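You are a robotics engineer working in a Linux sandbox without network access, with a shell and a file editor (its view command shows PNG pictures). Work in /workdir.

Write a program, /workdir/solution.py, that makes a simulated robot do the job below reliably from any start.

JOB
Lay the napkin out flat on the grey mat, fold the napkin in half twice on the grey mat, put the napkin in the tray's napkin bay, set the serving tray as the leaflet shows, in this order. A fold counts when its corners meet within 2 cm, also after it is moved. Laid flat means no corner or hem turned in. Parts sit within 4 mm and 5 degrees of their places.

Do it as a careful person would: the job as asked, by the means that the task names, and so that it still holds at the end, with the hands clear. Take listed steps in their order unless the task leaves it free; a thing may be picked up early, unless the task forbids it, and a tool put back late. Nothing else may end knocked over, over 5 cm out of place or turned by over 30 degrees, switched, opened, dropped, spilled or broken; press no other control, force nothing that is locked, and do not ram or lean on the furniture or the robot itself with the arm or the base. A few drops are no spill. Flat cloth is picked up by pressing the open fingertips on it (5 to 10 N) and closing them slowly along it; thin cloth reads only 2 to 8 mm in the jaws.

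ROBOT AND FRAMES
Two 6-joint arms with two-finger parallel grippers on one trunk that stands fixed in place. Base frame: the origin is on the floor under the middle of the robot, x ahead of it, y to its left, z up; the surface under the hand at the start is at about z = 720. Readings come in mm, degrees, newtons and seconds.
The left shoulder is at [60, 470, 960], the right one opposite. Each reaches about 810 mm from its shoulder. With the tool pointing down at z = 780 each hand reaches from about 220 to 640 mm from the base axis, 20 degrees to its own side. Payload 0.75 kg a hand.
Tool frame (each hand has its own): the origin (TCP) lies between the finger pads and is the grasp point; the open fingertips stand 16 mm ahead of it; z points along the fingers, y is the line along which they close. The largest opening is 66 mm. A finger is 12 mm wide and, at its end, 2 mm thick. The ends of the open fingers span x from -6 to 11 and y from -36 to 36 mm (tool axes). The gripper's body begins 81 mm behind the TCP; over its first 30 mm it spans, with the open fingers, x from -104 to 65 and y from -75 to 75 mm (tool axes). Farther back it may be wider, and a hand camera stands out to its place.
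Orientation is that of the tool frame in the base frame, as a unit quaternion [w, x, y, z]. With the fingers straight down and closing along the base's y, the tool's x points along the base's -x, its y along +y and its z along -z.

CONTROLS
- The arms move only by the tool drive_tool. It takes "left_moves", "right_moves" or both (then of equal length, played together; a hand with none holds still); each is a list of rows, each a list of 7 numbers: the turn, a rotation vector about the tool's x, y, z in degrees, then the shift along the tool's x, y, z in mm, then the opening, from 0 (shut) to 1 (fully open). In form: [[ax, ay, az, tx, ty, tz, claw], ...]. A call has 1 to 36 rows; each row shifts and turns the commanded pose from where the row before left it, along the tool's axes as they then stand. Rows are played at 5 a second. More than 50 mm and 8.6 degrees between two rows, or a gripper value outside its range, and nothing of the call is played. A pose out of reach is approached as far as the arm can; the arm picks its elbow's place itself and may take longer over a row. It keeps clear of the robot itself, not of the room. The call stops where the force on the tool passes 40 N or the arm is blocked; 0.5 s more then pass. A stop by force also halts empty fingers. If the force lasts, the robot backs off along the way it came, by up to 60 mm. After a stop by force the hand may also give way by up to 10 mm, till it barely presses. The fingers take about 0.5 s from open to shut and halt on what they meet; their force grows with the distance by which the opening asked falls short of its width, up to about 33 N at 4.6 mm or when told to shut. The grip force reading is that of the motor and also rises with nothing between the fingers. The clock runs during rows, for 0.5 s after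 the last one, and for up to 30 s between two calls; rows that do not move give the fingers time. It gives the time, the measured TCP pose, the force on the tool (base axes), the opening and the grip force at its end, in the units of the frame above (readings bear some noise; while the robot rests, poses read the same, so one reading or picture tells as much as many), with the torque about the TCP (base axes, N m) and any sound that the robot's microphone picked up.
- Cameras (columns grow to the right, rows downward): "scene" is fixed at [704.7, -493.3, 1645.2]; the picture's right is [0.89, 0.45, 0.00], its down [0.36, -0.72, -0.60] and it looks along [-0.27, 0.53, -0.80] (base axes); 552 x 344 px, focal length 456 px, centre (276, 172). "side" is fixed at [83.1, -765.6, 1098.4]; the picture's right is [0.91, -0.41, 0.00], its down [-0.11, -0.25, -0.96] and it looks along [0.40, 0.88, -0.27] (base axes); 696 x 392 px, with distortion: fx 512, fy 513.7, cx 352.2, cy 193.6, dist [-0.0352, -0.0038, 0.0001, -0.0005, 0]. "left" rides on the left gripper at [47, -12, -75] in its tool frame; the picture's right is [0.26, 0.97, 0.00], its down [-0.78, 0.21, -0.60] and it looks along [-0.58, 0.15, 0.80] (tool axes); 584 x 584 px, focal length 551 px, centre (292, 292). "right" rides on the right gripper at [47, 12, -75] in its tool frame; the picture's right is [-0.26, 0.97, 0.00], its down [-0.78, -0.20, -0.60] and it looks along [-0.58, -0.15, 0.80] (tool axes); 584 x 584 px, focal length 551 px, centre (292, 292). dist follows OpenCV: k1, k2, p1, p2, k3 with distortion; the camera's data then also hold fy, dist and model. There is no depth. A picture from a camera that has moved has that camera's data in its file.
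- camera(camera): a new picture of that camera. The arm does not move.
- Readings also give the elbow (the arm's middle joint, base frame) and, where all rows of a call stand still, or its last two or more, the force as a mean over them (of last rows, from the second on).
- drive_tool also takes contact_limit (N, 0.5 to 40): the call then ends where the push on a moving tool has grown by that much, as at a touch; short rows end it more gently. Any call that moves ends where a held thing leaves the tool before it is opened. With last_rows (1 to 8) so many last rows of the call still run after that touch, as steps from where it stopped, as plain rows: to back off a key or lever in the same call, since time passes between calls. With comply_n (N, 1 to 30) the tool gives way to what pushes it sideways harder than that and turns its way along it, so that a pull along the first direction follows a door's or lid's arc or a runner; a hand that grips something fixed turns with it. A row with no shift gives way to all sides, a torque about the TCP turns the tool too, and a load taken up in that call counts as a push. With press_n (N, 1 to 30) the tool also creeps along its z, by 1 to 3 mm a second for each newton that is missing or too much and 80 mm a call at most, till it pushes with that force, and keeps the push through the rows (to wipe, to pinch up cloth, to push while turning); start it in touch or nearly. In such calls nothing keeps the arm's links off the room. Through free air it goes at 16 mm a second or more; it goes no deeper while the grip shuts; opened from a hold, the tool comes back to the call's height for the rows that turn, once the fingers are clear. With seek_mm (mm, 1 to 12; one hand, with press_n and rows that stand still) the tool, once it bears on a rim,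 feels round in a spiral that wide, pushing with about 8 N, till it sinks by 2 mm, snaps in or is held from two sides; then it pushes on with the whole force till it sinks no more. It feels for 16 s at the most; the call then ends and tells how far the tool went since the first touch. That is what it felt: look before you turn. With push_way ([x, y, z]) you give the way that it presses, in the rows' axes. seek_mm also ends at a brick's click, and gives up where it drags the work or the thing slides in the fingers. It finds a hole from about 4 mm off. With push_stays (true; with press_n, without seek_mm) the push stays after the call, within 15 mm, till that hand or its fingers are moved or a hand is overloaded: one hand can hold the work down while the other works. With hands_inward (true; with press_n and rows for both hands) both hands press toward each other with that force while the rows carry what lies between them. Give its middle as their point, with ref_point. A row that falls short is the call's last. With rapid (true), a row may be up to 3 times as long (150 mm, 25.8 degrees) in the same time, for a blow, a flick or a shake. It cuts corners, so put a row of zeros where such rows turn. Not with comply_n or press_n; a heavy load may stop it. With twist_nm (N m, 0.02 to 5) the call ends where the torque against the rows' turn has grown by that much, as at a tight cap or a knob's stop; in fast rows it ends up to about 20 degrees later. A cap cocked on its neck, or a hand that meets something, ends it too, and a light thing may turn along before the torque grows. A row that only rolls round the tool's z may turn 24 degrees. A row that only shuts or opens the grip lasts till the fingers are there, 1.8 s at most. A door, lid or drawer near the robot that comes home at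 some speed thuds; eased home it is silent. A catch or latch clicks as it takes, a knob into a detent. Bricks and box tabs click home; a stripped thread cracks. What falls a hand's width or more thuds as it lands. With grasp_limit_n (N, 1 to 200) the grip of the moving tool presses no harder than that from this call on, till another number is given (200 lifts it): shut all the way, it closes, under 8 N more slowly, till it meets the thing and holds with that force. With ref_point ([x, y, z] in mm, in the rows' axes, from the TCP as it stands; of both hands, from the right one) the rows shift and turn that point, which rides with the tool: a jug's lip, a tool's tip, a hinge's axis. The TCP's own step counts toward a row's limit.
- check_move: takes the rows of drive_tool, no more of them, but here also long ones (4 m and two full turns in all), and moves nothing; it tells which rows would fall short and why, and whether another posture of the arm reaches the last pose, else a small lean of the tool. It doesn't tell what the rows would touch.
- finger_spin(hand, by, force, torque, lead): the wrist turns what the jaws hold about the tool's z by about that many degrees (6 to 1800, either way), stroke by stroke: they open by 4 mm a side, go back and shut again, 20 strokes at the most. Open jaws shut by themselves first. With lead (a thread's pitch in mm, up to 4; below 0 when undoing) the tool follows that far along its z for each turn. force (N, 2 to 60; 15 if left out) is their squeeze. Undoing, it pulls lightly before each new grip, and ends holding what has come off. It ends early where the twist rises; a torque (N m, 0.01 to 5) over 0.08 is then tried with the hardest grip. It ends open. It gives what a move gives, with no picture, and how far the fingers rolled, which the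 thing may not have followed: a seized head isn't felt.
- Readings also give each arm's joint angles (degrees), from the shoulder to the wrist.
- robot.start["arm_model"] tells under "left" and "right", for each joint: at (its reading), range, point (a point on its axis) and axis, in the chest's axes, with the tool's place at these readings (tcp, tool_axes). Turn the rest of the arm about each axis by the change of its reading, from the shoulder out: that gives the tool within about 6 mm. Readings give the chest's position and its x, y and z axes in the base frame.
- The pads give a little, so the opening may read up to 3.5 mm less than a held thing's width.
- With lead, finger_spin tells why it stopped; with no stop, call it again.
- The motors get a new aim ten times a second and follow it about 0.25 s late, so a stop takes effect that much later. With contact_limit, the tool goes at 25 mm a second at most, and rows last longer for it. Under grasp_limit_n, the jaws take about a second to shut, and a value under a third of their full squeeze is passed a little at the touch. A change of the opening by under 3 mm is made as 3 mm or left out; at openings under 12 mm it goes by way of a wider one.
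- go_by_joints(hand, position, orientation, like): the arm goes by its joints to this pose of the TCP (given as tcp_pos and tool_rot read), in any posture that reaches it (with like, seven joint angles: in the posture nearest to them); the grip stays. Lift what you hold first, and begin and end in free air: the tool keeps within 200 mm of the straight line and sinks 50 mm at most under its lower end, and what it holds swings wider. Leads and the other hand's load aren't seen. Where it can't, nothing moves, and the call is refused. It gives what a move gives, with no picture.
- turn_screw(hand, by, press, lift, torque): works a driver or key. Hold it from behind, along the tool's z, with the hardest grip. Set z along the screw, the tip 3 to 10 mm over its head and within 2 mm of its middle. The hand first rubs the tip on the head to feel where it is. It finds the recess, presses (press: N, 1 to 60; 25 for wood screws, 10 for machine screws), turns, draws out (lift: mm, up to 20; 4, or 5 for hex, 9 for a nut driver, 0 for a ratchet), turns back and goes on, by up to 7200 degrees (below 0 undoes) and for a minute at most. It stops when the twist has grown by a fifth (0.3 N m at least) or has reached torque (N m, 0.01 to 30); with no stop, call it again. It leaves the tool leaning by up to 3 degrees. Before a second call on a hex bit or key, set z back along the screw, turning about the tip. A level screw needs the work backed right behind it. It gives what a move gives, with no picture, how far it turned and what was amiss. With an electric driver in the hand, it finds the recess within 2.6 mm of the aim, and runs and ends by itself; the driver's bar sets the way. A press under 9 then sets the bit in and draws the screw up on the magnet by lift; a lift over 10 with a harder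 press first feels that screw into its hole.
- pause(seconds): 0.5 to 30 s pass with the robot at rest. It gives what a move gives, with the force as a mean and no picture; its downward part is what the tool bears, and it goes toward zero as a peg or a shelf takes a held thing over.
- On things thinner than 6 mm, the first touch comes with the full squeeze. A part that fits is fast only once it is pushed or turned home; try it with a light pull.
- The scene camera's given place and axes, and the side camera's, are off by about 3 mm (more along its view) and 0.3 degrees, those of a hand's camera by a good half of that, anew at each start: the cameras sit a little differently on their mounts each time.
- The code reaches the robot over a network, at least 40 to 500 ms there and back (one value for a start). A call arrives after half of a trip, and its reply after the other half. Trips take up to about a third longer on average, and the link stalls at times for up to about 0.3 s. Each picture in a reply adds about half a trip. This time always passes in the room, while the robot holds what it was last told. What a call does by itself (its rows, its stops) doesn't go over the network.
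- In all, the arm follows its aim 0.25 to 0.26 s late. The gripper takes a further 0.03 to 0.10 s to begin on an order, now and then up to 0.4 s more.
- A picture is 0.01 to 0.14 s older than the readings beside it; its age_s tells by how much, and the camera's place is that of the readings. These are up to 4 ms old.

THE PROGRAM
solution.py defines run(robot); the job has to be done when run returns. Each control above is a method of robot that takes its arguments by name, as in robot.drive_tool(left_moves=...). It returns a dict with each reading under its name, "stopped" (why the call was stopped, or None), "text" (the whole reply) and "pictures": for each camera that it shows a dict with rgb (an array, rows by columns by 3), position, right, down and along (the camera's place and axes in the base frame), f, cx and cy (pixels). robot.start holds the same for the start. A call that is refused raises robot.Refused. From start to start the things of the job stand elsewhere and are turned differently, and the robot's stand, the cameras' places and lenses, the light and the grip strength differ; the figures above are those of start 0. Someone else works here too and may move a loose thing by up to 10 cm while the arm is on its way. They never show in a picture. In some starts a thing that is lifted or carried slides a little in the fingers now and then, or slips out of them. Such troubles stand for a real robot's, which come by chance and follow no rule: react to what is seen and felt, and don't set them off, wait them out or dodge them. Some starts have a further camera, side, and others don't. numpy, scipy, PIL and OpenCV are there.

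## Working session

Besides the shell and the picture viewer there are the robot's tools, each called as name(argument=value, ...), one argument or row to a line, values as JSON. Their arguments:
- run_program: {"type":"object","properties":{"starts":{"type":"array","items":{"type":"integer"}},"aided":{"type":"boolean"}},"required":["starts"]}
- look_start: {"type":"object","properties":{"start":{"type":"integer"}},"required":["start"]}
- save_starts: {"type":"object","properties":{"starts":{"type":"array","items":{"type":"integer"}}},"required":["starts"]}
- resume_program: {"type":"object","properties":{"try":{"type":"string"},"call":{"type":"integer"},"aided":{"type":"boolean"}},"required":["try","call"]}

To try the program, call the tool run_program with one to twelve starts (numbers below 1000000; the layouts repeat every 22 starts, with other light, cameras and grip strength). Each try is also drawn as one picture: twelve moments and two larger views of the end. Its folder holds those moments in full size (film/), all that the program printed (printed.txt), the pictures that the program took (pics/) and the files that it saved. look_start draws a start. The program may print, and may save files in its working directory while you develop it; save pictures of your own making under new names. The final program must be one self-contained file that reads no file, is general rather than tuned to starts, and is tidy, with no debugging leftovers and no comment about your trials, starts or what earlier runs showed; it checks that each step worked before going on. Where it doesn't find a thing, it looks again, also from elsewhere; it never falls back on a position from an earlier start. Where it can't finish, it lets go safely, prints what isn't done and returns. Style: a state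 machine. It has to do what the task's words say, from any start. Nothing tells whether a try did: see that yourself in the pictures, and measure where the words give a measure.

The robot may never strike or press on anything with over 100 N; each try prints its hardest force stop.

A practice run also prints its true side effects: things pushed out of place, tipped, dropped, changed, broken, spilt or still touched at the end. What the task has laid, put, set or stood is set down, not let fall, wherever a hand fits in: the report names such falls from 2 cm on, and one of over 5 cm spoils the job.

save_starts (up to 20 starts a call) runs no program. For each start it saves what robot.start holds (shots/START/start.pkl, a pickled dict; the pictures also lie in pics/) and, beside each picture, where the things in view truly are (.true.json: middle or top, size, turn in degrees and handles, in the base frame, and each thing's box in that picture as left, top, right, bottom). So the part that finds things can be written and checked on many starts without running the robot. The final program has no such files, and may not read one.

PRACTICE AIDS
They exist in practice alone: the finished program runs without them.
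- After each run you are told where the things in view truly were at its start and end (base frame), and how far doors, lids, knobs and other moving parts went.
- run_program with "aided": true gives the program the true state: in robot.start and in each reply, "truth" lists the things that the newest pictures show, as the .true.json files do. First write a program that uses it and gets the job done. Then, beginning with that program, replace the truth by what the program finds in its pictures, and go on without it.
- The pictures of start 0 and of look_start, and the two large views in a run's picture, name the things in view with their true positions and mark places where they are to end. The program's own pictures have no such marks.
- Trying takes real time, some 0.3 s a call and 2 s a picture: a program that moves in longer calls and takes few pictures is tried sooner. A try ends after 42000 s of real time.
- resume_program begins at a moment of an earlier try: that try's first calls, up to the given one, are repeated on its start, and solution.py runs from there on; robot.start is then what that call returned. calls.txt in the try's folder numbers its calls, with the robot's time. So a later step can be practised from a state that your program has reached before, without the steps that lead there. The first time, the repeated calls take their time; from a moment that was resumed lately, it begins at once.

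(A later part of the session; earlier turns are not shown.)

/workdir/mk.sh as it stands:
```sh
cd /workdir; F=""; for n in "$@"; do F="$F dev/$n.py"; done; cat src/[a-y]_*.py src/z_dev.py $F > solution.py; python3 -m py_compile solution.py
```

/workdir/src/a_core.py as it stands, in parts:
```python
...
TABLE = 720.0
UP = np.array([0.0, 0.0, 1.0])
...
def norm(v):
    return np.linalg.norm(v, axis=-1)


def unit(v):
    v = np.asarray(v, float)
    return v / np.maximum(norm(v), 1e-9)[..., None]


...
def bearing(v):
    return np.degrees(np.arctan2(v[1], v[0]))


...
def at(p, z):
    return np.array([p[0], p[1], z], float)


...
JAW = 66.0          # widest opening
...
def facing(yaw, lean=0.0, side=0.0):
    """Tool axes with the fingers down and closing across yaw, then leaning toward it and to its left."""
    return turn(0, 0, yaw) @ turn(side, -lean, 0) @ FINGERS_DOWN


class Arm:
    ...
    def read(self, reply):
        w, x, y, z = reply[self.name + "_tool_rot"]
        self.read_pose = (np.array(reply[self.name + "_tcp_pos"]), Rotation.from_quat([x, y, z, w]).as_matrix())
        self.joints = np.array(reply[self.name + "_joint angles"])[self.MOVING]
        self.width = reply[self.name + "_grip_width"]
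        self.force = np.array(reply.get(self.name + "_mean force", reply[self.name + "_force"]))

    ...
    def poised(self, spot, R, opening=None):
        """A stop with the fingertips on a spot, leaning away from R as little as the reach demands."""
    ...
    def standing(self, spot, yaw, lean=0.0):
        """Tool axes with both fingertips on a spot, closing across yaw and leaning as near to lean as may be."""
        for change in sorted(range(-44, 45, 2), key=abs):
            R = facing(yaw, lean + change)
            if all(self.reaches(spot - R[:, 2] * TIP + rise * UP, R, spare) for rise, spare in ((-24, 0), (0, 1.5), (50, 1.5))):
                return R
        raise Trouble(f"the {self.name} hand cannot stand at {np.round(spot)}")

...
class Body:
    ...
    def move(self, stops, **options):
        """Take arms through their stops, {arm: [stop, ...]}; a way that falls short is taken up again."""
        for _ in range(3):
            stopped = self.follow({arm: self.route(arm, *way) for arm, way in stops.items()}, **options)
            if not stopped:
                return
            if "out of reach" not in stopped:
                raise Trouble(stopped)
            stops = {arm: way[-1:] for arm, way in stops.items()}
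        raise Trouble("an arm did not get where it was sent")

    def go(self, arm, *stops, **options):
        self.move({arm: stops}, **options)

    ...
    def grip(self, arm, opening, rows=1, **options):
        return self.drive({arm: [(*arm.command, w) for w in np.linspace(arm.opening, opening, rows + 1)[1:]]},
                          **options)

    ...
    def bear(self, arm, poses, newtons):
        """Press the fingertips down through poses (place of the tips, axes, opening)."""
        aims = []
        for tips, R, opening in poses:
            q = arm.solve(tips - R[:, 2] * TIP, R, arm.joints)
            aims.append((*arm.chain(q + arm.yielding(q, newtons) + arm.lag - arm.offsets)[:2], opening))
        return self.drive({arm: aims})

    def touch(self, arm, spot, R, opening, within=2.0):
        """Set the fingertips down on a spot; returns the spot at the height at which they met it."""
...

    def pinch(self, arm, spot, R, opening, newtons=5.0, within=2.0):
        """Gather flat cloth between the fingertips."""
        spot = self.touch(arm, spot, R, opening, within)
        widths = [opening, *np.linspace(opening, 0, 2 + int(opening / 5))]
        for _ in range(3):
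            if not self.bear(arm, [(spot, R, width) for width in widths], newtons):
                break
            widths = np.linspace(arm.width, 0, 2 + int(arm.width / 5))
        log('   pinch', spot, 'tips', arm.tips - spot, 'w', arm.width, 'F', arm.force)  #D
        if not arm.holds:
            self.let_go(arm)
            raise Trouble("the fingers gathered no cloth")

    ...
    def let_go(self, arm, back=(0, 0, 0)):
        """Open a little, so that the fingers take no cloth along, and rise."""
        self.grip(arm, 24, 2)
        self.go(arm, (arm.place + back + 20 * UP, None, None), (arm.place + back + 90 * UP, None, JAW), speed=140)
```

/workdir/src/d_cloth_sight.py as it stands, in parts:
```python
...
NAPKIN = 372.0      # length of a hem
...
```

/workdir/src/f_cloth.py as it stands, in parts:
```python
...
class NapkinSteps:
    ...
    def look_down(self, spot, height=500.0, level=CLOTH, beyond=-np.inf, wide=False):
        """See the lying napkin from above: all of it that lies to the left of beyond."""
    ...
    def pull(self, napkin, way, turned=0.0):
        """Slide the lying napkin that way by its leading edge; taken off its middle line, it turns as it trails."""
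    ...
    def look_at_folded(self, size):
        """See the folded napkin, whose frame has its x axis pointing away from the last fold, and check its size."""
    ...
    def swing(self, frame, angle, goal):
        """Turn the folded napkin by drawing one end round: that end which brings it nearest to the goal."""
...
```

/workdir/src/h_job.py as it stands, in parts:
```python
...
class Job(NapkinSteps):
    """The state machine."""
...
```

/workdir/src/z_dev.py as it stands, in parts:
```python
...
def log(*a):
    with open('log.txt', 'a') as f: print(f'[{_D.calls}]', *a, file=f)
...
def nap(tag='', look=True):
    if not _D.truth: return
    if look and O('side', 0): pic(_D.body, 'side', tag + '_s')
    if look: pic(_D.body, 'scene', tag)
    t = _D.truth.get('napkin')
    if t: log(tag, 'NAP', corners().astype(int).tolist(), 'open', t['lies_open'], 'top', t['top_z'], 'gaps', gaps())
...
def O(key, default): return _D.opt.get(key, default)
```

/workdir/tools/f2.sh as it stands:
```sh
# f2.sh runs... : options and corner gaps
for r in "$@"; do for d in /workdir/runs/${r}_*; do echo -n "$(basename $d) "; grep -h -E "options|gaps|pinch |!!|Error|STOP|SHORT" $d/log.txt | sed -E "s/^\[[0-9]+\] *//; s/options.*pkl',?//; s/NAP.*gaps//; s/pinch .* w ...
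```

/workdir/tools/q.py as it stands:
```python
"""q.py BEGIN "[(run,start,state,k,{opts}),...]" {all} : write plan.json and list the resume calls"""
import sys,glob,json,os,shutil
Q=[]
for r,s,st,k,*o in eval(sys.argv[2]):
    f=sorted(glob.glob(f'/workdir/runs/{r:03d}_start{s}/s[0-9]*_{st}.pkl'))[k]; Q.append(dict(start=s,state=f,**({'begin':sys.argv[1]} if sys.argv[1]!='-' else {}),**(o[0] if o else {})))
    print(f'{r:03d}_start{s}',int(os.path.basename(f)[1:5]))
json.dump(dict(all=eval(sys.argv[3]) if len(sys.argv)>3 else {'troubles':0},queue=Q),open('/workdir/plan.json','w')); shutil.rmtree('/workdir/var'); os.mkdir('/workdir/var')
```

View /workdir/view/m.png

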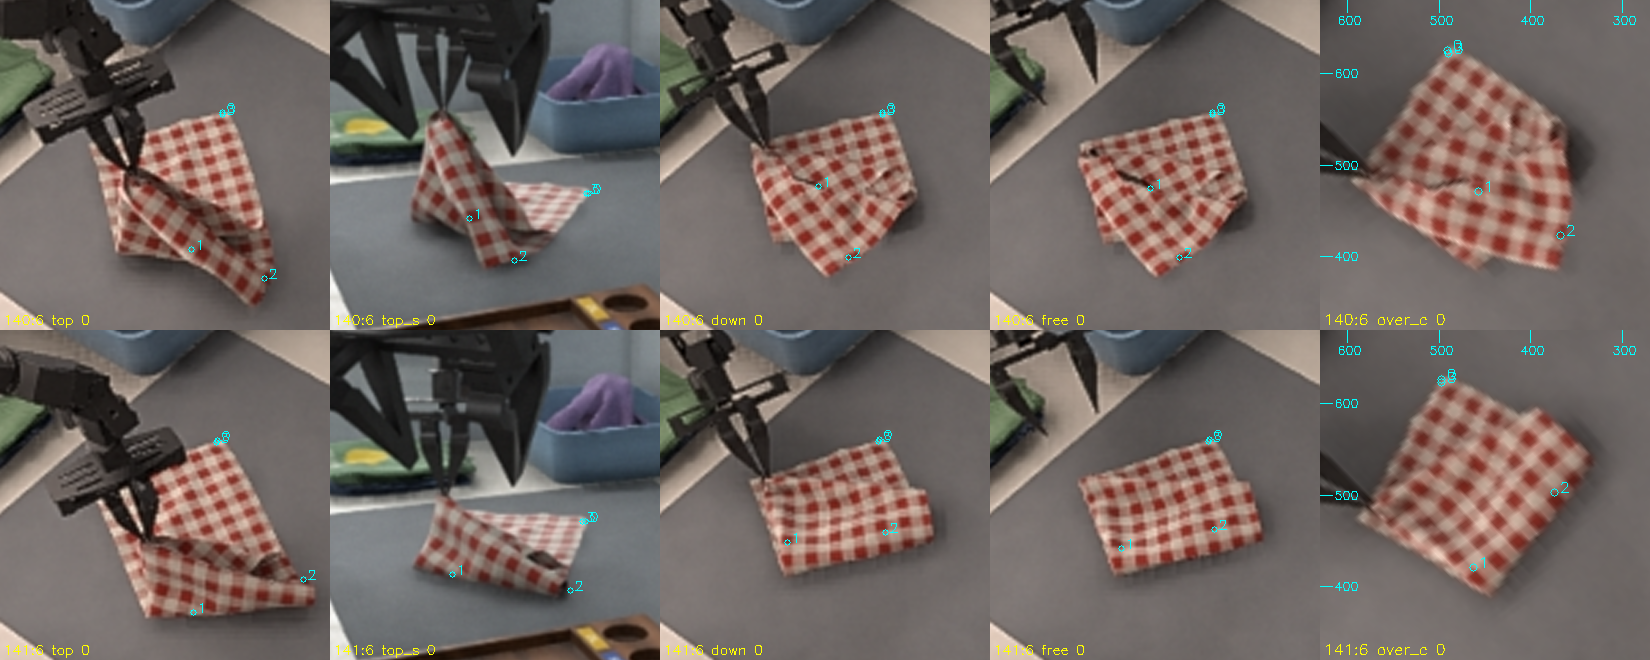

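```bash
cd /workdir && python3 - <<'E'
p='src/a_core.py'; s=open(p).read()
s=s.replace('''    def pinch(self, arm, spot, R, opening, newtons=5.0, within=2.0):
        """Gather flat cloth between the fingertips."""
        spot = self.touch(arm, spot, R, opening, within)
''','''    def pinch(self, arm, spot, R, opening, newtons=5.0, within=2.0, ridge=None):
        """Gather flat cloth between the fingertips; two layers are first pushed up into a ridge that wide."""
        spot = self.touch(arm, spot, R, JAW if ridge else opening, within)
        if ridge:
            self.bear(arm, [(spot, R, width) for width in [JAW, *np.linspace(JAW, ridge, 10)]], newtons)
            hop = ((6, ridge), (12, ridge), (12, ridge), (12, opening), (12, opening), (6, opening))
            self.bear(arm, [(spot + UP * rise, R, width) for rise, width in hop], 0)
            nap('ridge')  #D
            self.bear(arm, [(spot, R, opening)] * 2, newtons)
''')
open(p,'w').write(s)
E
cat > dev/x.py <<'E'
def _place(self):
    self.napkin_yaw = self.strip.frame.yaw; napkin = self.strip
    for _ in range(4):
        frame = napkin.frame; goal = np.array([450, 465, TABLE])
        if abs(frame.yaw) > 10: self.swing(frame, -frame.yaw, goal)
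        elif norm(goal - frame.middle) > 30: self.pull(napkin, goal - frame.middle)
        else: break
        napkin = self.strip = self.look_at_folded((NAPKIN / 2, NAPKIN))
    return 'pivot'
def rel(tag, way):
    c = corners(); c = (c - c.mean(0)) @ np.array([np.cross(way, UP), way, UP]).T
    log('   rel', tag, '(crease,way,up)', np.round(c).astype(int).tolist())
def _pivot(self):
    body, left = self.body, self.left
    corners = self.strip.corners()
    way = unit(corners[1] + corners[0] - corners[2] - corners[3]); across = np.cross(UP, way)
    spot = corners.mean(0) + across * O('off', 0) + way * O('bias', 0)
    rel('start', way)
    body.pinch(left, spot, left.standing(spot, bearing(across)), O('open2', JAW), O('n2', 12), ridge=O('ridge', 26))
    nap('pinched'); rel('pinched', way)
    def stop(run, height, pitch): return left.poised(at(spot + way * run, TABLE + height), facing(bearing(across), 0, pitch))
    keys = O('keys', ((15, 50, 0), (50, 100, 0), (100, 130, 0), (146, 138, 10), (190, 135, 20), (230, 118, 30), (270, 80, 40), (300, 40, 40), (315, 16, 40)))
    body.go(left, *[stop(*k) for k in keys[:4]], speed=O('speed', 100)); nap('top'); log('   tips', left.tips - spot); rel('top', way)
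    body.go(left, *[stop(*k) for k in keys[4:6]], speed=O('speed', 100)); nap('past'); log('   tips', left.tips - spot)
    body.go(left, *[stop(*k) for k in keys[6:]], speed=O('speed', 100)); nap('laid'); rel('laid', way)
    body.let_go(left, way * 15)
    self.look_down(spot + way * (keys[-1][0] - 60), 400, beyond=np.inf); rel('end', way)
    return 'flap'
Job.place, Job.pivot, Job.flap = _place, _pivot, lambda self: None
E
sh mk.sh main x; python3 tools/q.py place "[(110,6,'fold_second',0,dict(side=1))]"
```

```text
110_start6 218
```

resume_program(
  try="110_start6",
  call=218,
  aided=true,
)

```text
start 6: the program ran to its end; ended at 471 s after 37 calls; force stops 0; side effects: none; picture: runs/142_start6/film.png
truly, at the start (base frame, mm): napkin middle [356.0, -28.0, 747.0], its own corners [[263.0, 68.0, 727.0], [301.0, -100.0, 727.0], [350.0, -38.0, 797.0], [444.0, 70.0, 727.0]], 21% lying open; grey mat top [518.0, 370.0, 720.0], turned -90.0 degrees; tray's napkin bay top [345.0, -21.0, 726.0], turned -89.0 degrees; serving tray middle [385.0, -20.0, 730.0], turned -89.0 degrees; oil cruet middle [603.0, -199.0, 767.0], turned 83.0 degrees; yellow stopper middle [549.0, -279.0, 733.0], turned 86.0 degrees; salt pot middle [442.0, -247.0, 743.0], turned -38.0 degrees; blue lid middle [480.0, -364.0, 732.0], turned -91.0 degrees; oregano pot middle [357.0, -249.0, 743.0], turned -5.0 degrees; green lid middle [341.0, -349.0, 732.0], turned -11.0 degrees; pepper pot middle [275.0, -221.0, 743.0], turned 3.0 degrees; black lid middle [250.0, -316.0, 732.0], turned 95.0 degrees; caper jar middle [443.0, -525.0, 753.0], turned -90.0 degrees; olive oil tin middle [312.0, -525.0, 740.0], turned 0.0 degrees; sea salt box middle [533.0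, -520.0, 740.0], turned -86.0 degrees; shipping label middle [593.0, -645.0, 795.0], turned -90.0 degrees
truly, at the end (base frame, mm): napkin middle [447.0, 230.0, 729.0], its own corners [[515.0, 302.0, 724.0], [529.0, 249.0, 722.0], [528.0, 251.0, 721.0], [460.0, 386.0, 725.0]], 29% lying open; grey mat top [518.0, 370.0, 720.0], turned -90.0 degrees; tray's napkin bay top [348.0, -30.0, 726.0], turned -90.0 degrees; serving tray middle [388.0, -29.0, 730.0], turned -90.0 degrees; oil cruet middle [603.0, -199.0, 767.0], turned 83.0 degrees; yellow stopper middle [549.0, -279.0, 733.0], turned 86.0 degrees; salt pot middle [442.0, -247.0, 743.0], turned -38.0 degrees; blue lid middle [480.0, -364.0, 732.0], turned -91.0 degrees; oregano pot middle [357.0, -249.0, 743.0], turned -5.0 degrees; green lid middle [341.0, -349.0, 732.0], turned -11.0 degrees; pepper pot middle [275.0, -221.0, 743.0], turned 3.0 degrees; black lid middle [250.0, -316.0, 732.0], turned 95.0 degrees; olive oil tin middle [312.0, -525.0, 740.0], turned 0.0 degrees; caper jar middle [443.0, -525.0, 753.0], turned -90.0 degrees
```

```bash
cd /workdir && sh tools/f2.sh 142; grep -h -E "Error|rel|tips|==" runs/142*/log.txt | cut -c1-200; python3 tools/row.py "142" 6 "pinched top top_s past past_s laid @pivot" "(440,320,790)" "(280,640,50,410)" 280
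```

```text
142_start6  begin: place,side: 1|ridge  [336,10,338,8,346,328]|w 9.7|pinched  [294,12,305,2,306,293]|top  [79,16,176,85,95,161]|past  [65,16,175,97,81,160]|laid  [55,2,151,99,52,153]|
[218] == place t=0 real=0
[229] == pivot t=429.3 real=29
[229]    rel start (crease,way,up) [[-3, -190, 0], [0, 181, 1], [5, 191, 0], [-2, -181, 0]]
[240]    pinch [454.1 440.3 723.3] tips [-2.7  3.  -0.2] w 9.7 F [-2.8  1.5 19.7]
[242]    rel pinched (crease,way,up) [[-2, -150, 0], [2, 144, 0], [5, 156, 0], [-4, -149, 0]]
[245]    tips [   0.8 -139.5  134.4]
[245]    rel top (crease,way,up) [[-9, -24, 2], [-8, 55, -2], [-6, 71, -2], [23, -103, 2]]
[248]    tips [   1.1 -223.1  113.4]
[251]    rel laid (crease,way,up) [[-6, -5, 1], [-21, 48, -1], [-20, 46, -2], [48, -89, 2]]
[255]    rel end (crease,way,up) [[-7, -5, 1], [-21, 48, -1], [-20, 46, -2], [48, -89, 2]]
[255] == flap t=470.9 real=135
[255] == end t=470.9 real=135
```

View /workdir/view/m.png

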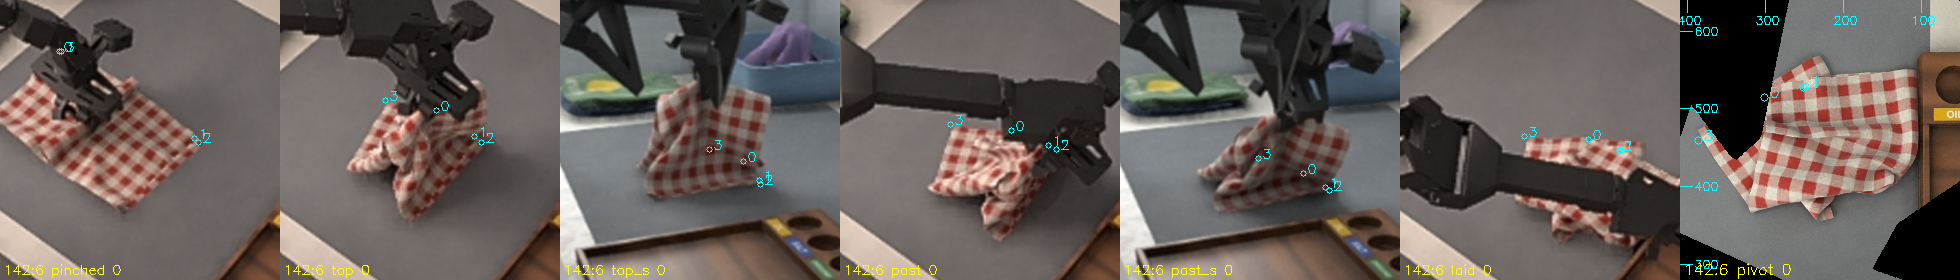

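```bash
cd /workdir && python3 - <<'E'
p='src/a_core.py'; s=open(p).read()
s=s.replace('''        for _ in range(3):
            if not self.bear(arm, [(spot, R, width) for width in widths], newtons):
                break
            widths = np.linspace(arm.width, 0, 2 + int(arm.width / 5))
''','''        for attempt in range(6):
            stopped = self.bear(arm, [(spot, R, width) for width in widths], newtons)
            if not stopped and arm.width < 5:
                break
            if not stopped:
                log('   pinch w', arm.width, 'F jam')  #D
                aside = spot + R[:, 1] * 6 * (-1) ** attempt
                self.bear(arm, [(spot, R, 18), (aside, R, 18), (aside, R, 12), (aside, R, 6)], newtons)
            widths = np.linspace(min(arm.width, arm.opening + 4), 0, 2 + int(arm.width / 5))
''')
open(p,'w').write(s)
E
cat >> dev/x.py <<'E'
def _over_p(self):
    body, left = self.body, self.left
    C, P, P2, C2 = self.strip.corners()
    u, v = unit(C2 - C), unit(P - C)
    a, b = O('in_u', 26), O('in_v', 47); spot = P + u * a - v * b; yaw = bearing(u)
    first, last, height, low = O('first', 15), O('last', -40), O('h', 130), O('low', 16)
    goal = P2 - u * O('to_u', 20) - v * O('to_v', 16)
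    rel('start', u)
    body.pinch(left, spot, left.standing(spot, yaw, first), O('open2', JAW), O('n2', 12), ridge=O('ridge', 26))
    nap('pinched'); rel('pinched', u)
    stops = [left.poised(at(spot + (goal - spot) * (1 - np.cos(np.radians(t))) / 2, TABLE + low * t / 180 + height * np.sin(np.radians(t))),
                         facing(yaw, first + (last - first) * t / 180)) for t in (25, 55, 90, 125, 155, 180)]
    body.go(left, *stops[:3], speed=O('speed', 120)); nap('top')
    body.go(left, *stops[3:], speed=O('speed', 120)); nap('down'); rel('down', u)
    log('   pinch w', left.width, 'F', left.tips - goal)
    body.grip(left, 30, 3)
    body.go(left, (left.place + u * 25 + 30 * UP, None, None), (left.place + u * 25 + 90 * UP, None, JAW), speed=140)
    nap('free')
    self.look_down((C2 + P2) / 2 - u * 100, 400, beyond=np.inf); rel('end', u)
    return 'flap'
Job.over_p = _over_p
E
sh mk.sh main x; python3 tools/q.py over_p "[(142,6,'pivot',0,dict(side=1)),(142,6,'pivot',0,dict(side=1,h=80,n2=6,in_u=34))]"
```

```text
142_start6 229
142_start6 229
```

resume_program(
  try="142_start6",
  call=229,
  aided=true,
)

```text
start 6: the program ran to its end; ended at 478 s after 31 calls; force stops 0; side effects: none; picture: runs/143_start6/film.png
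truly, at the start (base frame, mm): napkin middle [356.0, -28.0, 747.0], its own corners [[263.0, 68.0, 727.0], [301.0, -100.0, 727.0], [350.0, -38.0, 797.0], [444.0, 70.0, 727.0]], 21% lying open; grey mat top [518.0, 370.0, 720.0], turned -90.0 degrees; tray's napkin bay top [345.0, -21.0, 726.0], turned -89.0 degrees; serving tray middle [385.0, -20.0, 730.0], turned -89.0 degrees; oil cruet middle [603.0, -199.0, 767.0], turned 83.0 degrees; yellow stopper middle [549.0, -279.0, 733.0], turned 86.0 degrees; salt pot middle [442.0, -247.0, 743.0], turned -38.0 degrees; blue lid middle [480.0, -364.0, 732.0], turned -91.0 degrees; oregano pot middle [357.0, -249.0, 743.0], turned -5.0 degrees; green lid middle [341.0, -349.0, 732.0], turned -11.0 degrees; pepper pot middle [275.0, -221.0, 743.0], turned 3.0 degrees; black lid middle [250.0, -316.0, 732.0], turned 95.0 degrees; caper jar middle [443.0, -525.0, 753.0], turned -90.0 degrees; olive oil tin middle [312.0, -525.0, 740.0], turned 0.0 degrees; sea salt box middle [533.0, -520.0, 740.0], turned -86.0 degrees; shipping label middle [593.0, -645.0, 795.0], turned -90.0 degrees
truly, at the end (base frame, mm): napkin middle [468.0, 557.0, 727.0], its own corners [[530.0, 622.0, 721.0], [553.0, 602.0, 734.0], [556.0, 590.0, 746.0], [530.0, 613.0, 720.0]], 22% lying open; grey mat top [518.0, 370.0, 720.0], turned -90.0 degrees; tray's napkin bay top [345.0, -21.0, 726.0], turned -89.0 degrees; serving tray middle [385.0, -20.0, 730.0], turned -89.0 degrees; oil cruet middle [603.0, -199.0, 767.0], turned 83.0 degrees; yellow stopper middle [549.0, -279.0, 733.0], turned 86.0 degrees; salt pot middle [442.0, -247.0, 743.0], turned -38.0 degrees; blue lid middle [480.0, -364.0, 732.0], turned -91.0 degrees; oregano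 pot middle [357.0, -249.0, 743.0], turned -5.0 degrees; green lid middle [341.0, -349.0, 732.0], turned -11.0 degrees; pepper pot middle [275.0, -221.0, 743.0], turned 3.0 degrees; black lid middle [250.0, -316.0, 732.0], turned 95.0 degrees; folded t-shirt middle [421.0, 799.0, 751.0], turned -89.0 degrees; olive oil tin middle [312.0, -525.0, 740.0], turned 0.0 degrees; folded t-shirt middle [418.0, 803.0, 730.0], turned -91.0 degrees; caper jar middle [443.0, -525.0, 753.0], turned -90.0 degrees
```

resume_program(
  try="142_start6",
  call=229,
  aided=true,
)

```text
start 6: the program ran to its end; ended at 468 s after 25 calls; force stops 0; side effects: none; picture: runs/144_start6/film.png
truly, at the start (base frame, mm): napkin middle [356.0, -28.0, 747.0], its own corners [[263.0, 68.0, 727.0], [301.0, -100.0, 727.0], [350.0, -38.0, 797.0], [444.0, 70.0, 727.0]], 21% lying open; grey mat top [518.0, 370.0, 720.0], turned -90.0 degrees; tray's napkin bay top [345.0, -21.0, 726.0], turned -89.0 degrees; serving tray middle [385.0, -20.0, 730.0], turned -89.0 degrees; oil cruet middle [603.0, -199.0, 767.0], turned 83.0 degrees; yellow stopper middle [549.0, -279.0, 733.0], turned 86.0 degrees; salt pot middle [442.0, -247.0, 743.0], turned -38.0 degrees; blue lid middle [480.0, -364.0, 732.0], turned -91.0 degrees; oregano pot middle [357.0, -249.0, 743.0], turned -5.0 degrees; green lid middle [341.0, -349.0, 732.0], turned -11.0 degrees; pepper pot middle [275.0, -221.0, 743.0], turned 3.0 degrees; black lid middle [250.0, -316.0, 732.0], turned 95.0 degrees; caper jar middle [443.0, -525.0, 753.0], turned -90.0 degrees; olive oil tin middle [312.0, -525.0, 740.0], turned 0.0 degrees; sea salt box middle [533.0, -520.0, 740.0], turned -86.0 degrees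; shipping label middle [593.0, -645.0, 795.0], turned -90.0 degrees
truly, at the end (base frame, mm): napkin middle [476.0, 556.0, 727.0], its own corners [[531.0, 632.0, 721.0], [559.0, 608.0, 738.0], [576.0, 614.0, 755.0], [532.0, 622.0, 720.0]], 23% lying open; grey mat top [518.0, 370.0, 720.0], turned -90.0 degrees; tray's napkin bay top [345.0, -21.0, 726.0], turned -89.0 degrees; serving tray middle [385.0, -20.0, 730.0], turned -89.0 degrees; oil cruet middle [603.0, -199.0, 767.0], turned 83.0 degrees; yellow stopper middle [549.0, -279.0, 733.0], turned 86.0 degrees; salt pot middle [442.0, -247.0, 743.0], turned -38.0 degrees; blue lid middle [480.0, -364.0, 732.0], turned -91.0 degrees; oregano pot middle [357.0, -249.0, 743.0], turned -5.0 degrees; green lid middle [341.0, -349.0, 732.0], turned -11.0 degrees; pepper pot middle [275.0, -221.0, 743.0], turned 3.0 degrees; black lid middle [250.0, -316.0, 732.0], turned 95.0 degrees; folded t-shirt middle [421.0, 799.0, 751.0], turned -89.0 degrees; olive oil tin middle [312.0, -525.0, 740.0], turned 0.0 degrees; folded t-shirt middle [418.0, 803.0, 730.0], turned -91.0 degrees; caper jar middle [443.0, -525.0, 753.0], turned -90.0 degrees
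```

```bash
cd /workdir && sh tools/f2.sh 143 144; grep -h -E "Error|rel" runs/14[34]*/log.txt | cut -c1-200; python3 tools/row.py "143 144" 6 "pinched top top_s down @over_p" "(460,440,770)" "(290,630,360,700)" 320
```

```text
143_start6  begin: over_p,side: 1|ridge  [367,10,369,8,377,359]|w 3.2|pinched  [364,9,365,8,373,356]|top  [221,13,227,8,234,214]|down  [29,16,38,8,44,23]|pinch w 3.2 F [ 6.2  0.3 19.4]|free  [33,17,43,9,48,29]|
144_start6  begin: over_p,side: 1,h: 80,n2: 6,in_u: 34|ridge  [368,9,368,9,377,359]|w 2.9|pinched  [368,10,369,9,378,359]|top  [210,11,214,8,222,203]|down  [49,11,52,10,58,42]|pinch w 2.9 F [ 6.2 -0.2 20. ]|free  [40,24,56,10,59,35]|
[229]    rel start (crease,way,up) [[5, 190, 0], [-2, -181, 1], [-7, -191, 0], [4, 181, 0]]
[248]    rel pinched (crease,way,up) [[18, 186, 0], [-18, -177, 0], [-18, -186, -1], [18, 178, 0]]
[254]    rel down (crease,way,up) [[-6, 16, -10], [7, -6, 4], [5, -17, 16], [-5, 8, -10]]
[260]    rel end (crease,way,up) [[-12, 15, -9], [11, -5, 4], [14, -17, 16], [-12, 6, -10]]
[229]    rel start (crease,way,up) [[5, 190, 0], [-2, -181, 1], [-7, -191, 0], [4, 181, 0]]
[242]    rel pinched (crease,way,up) [[15, 188, 1], [-15, -179, 1], [-16, -189, -1], [15, 179, 0]]
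[248]    rel down (crease,way,up) [[-6, 23, -16], [7, -15, 13], [3, -22, 21], [-5, 13, -17]]
[254]    rel end (crease,way,up) [[-18, 13, -12], [9, -11, 4], [26, -5, 22], [-17, 3, -14]]
```

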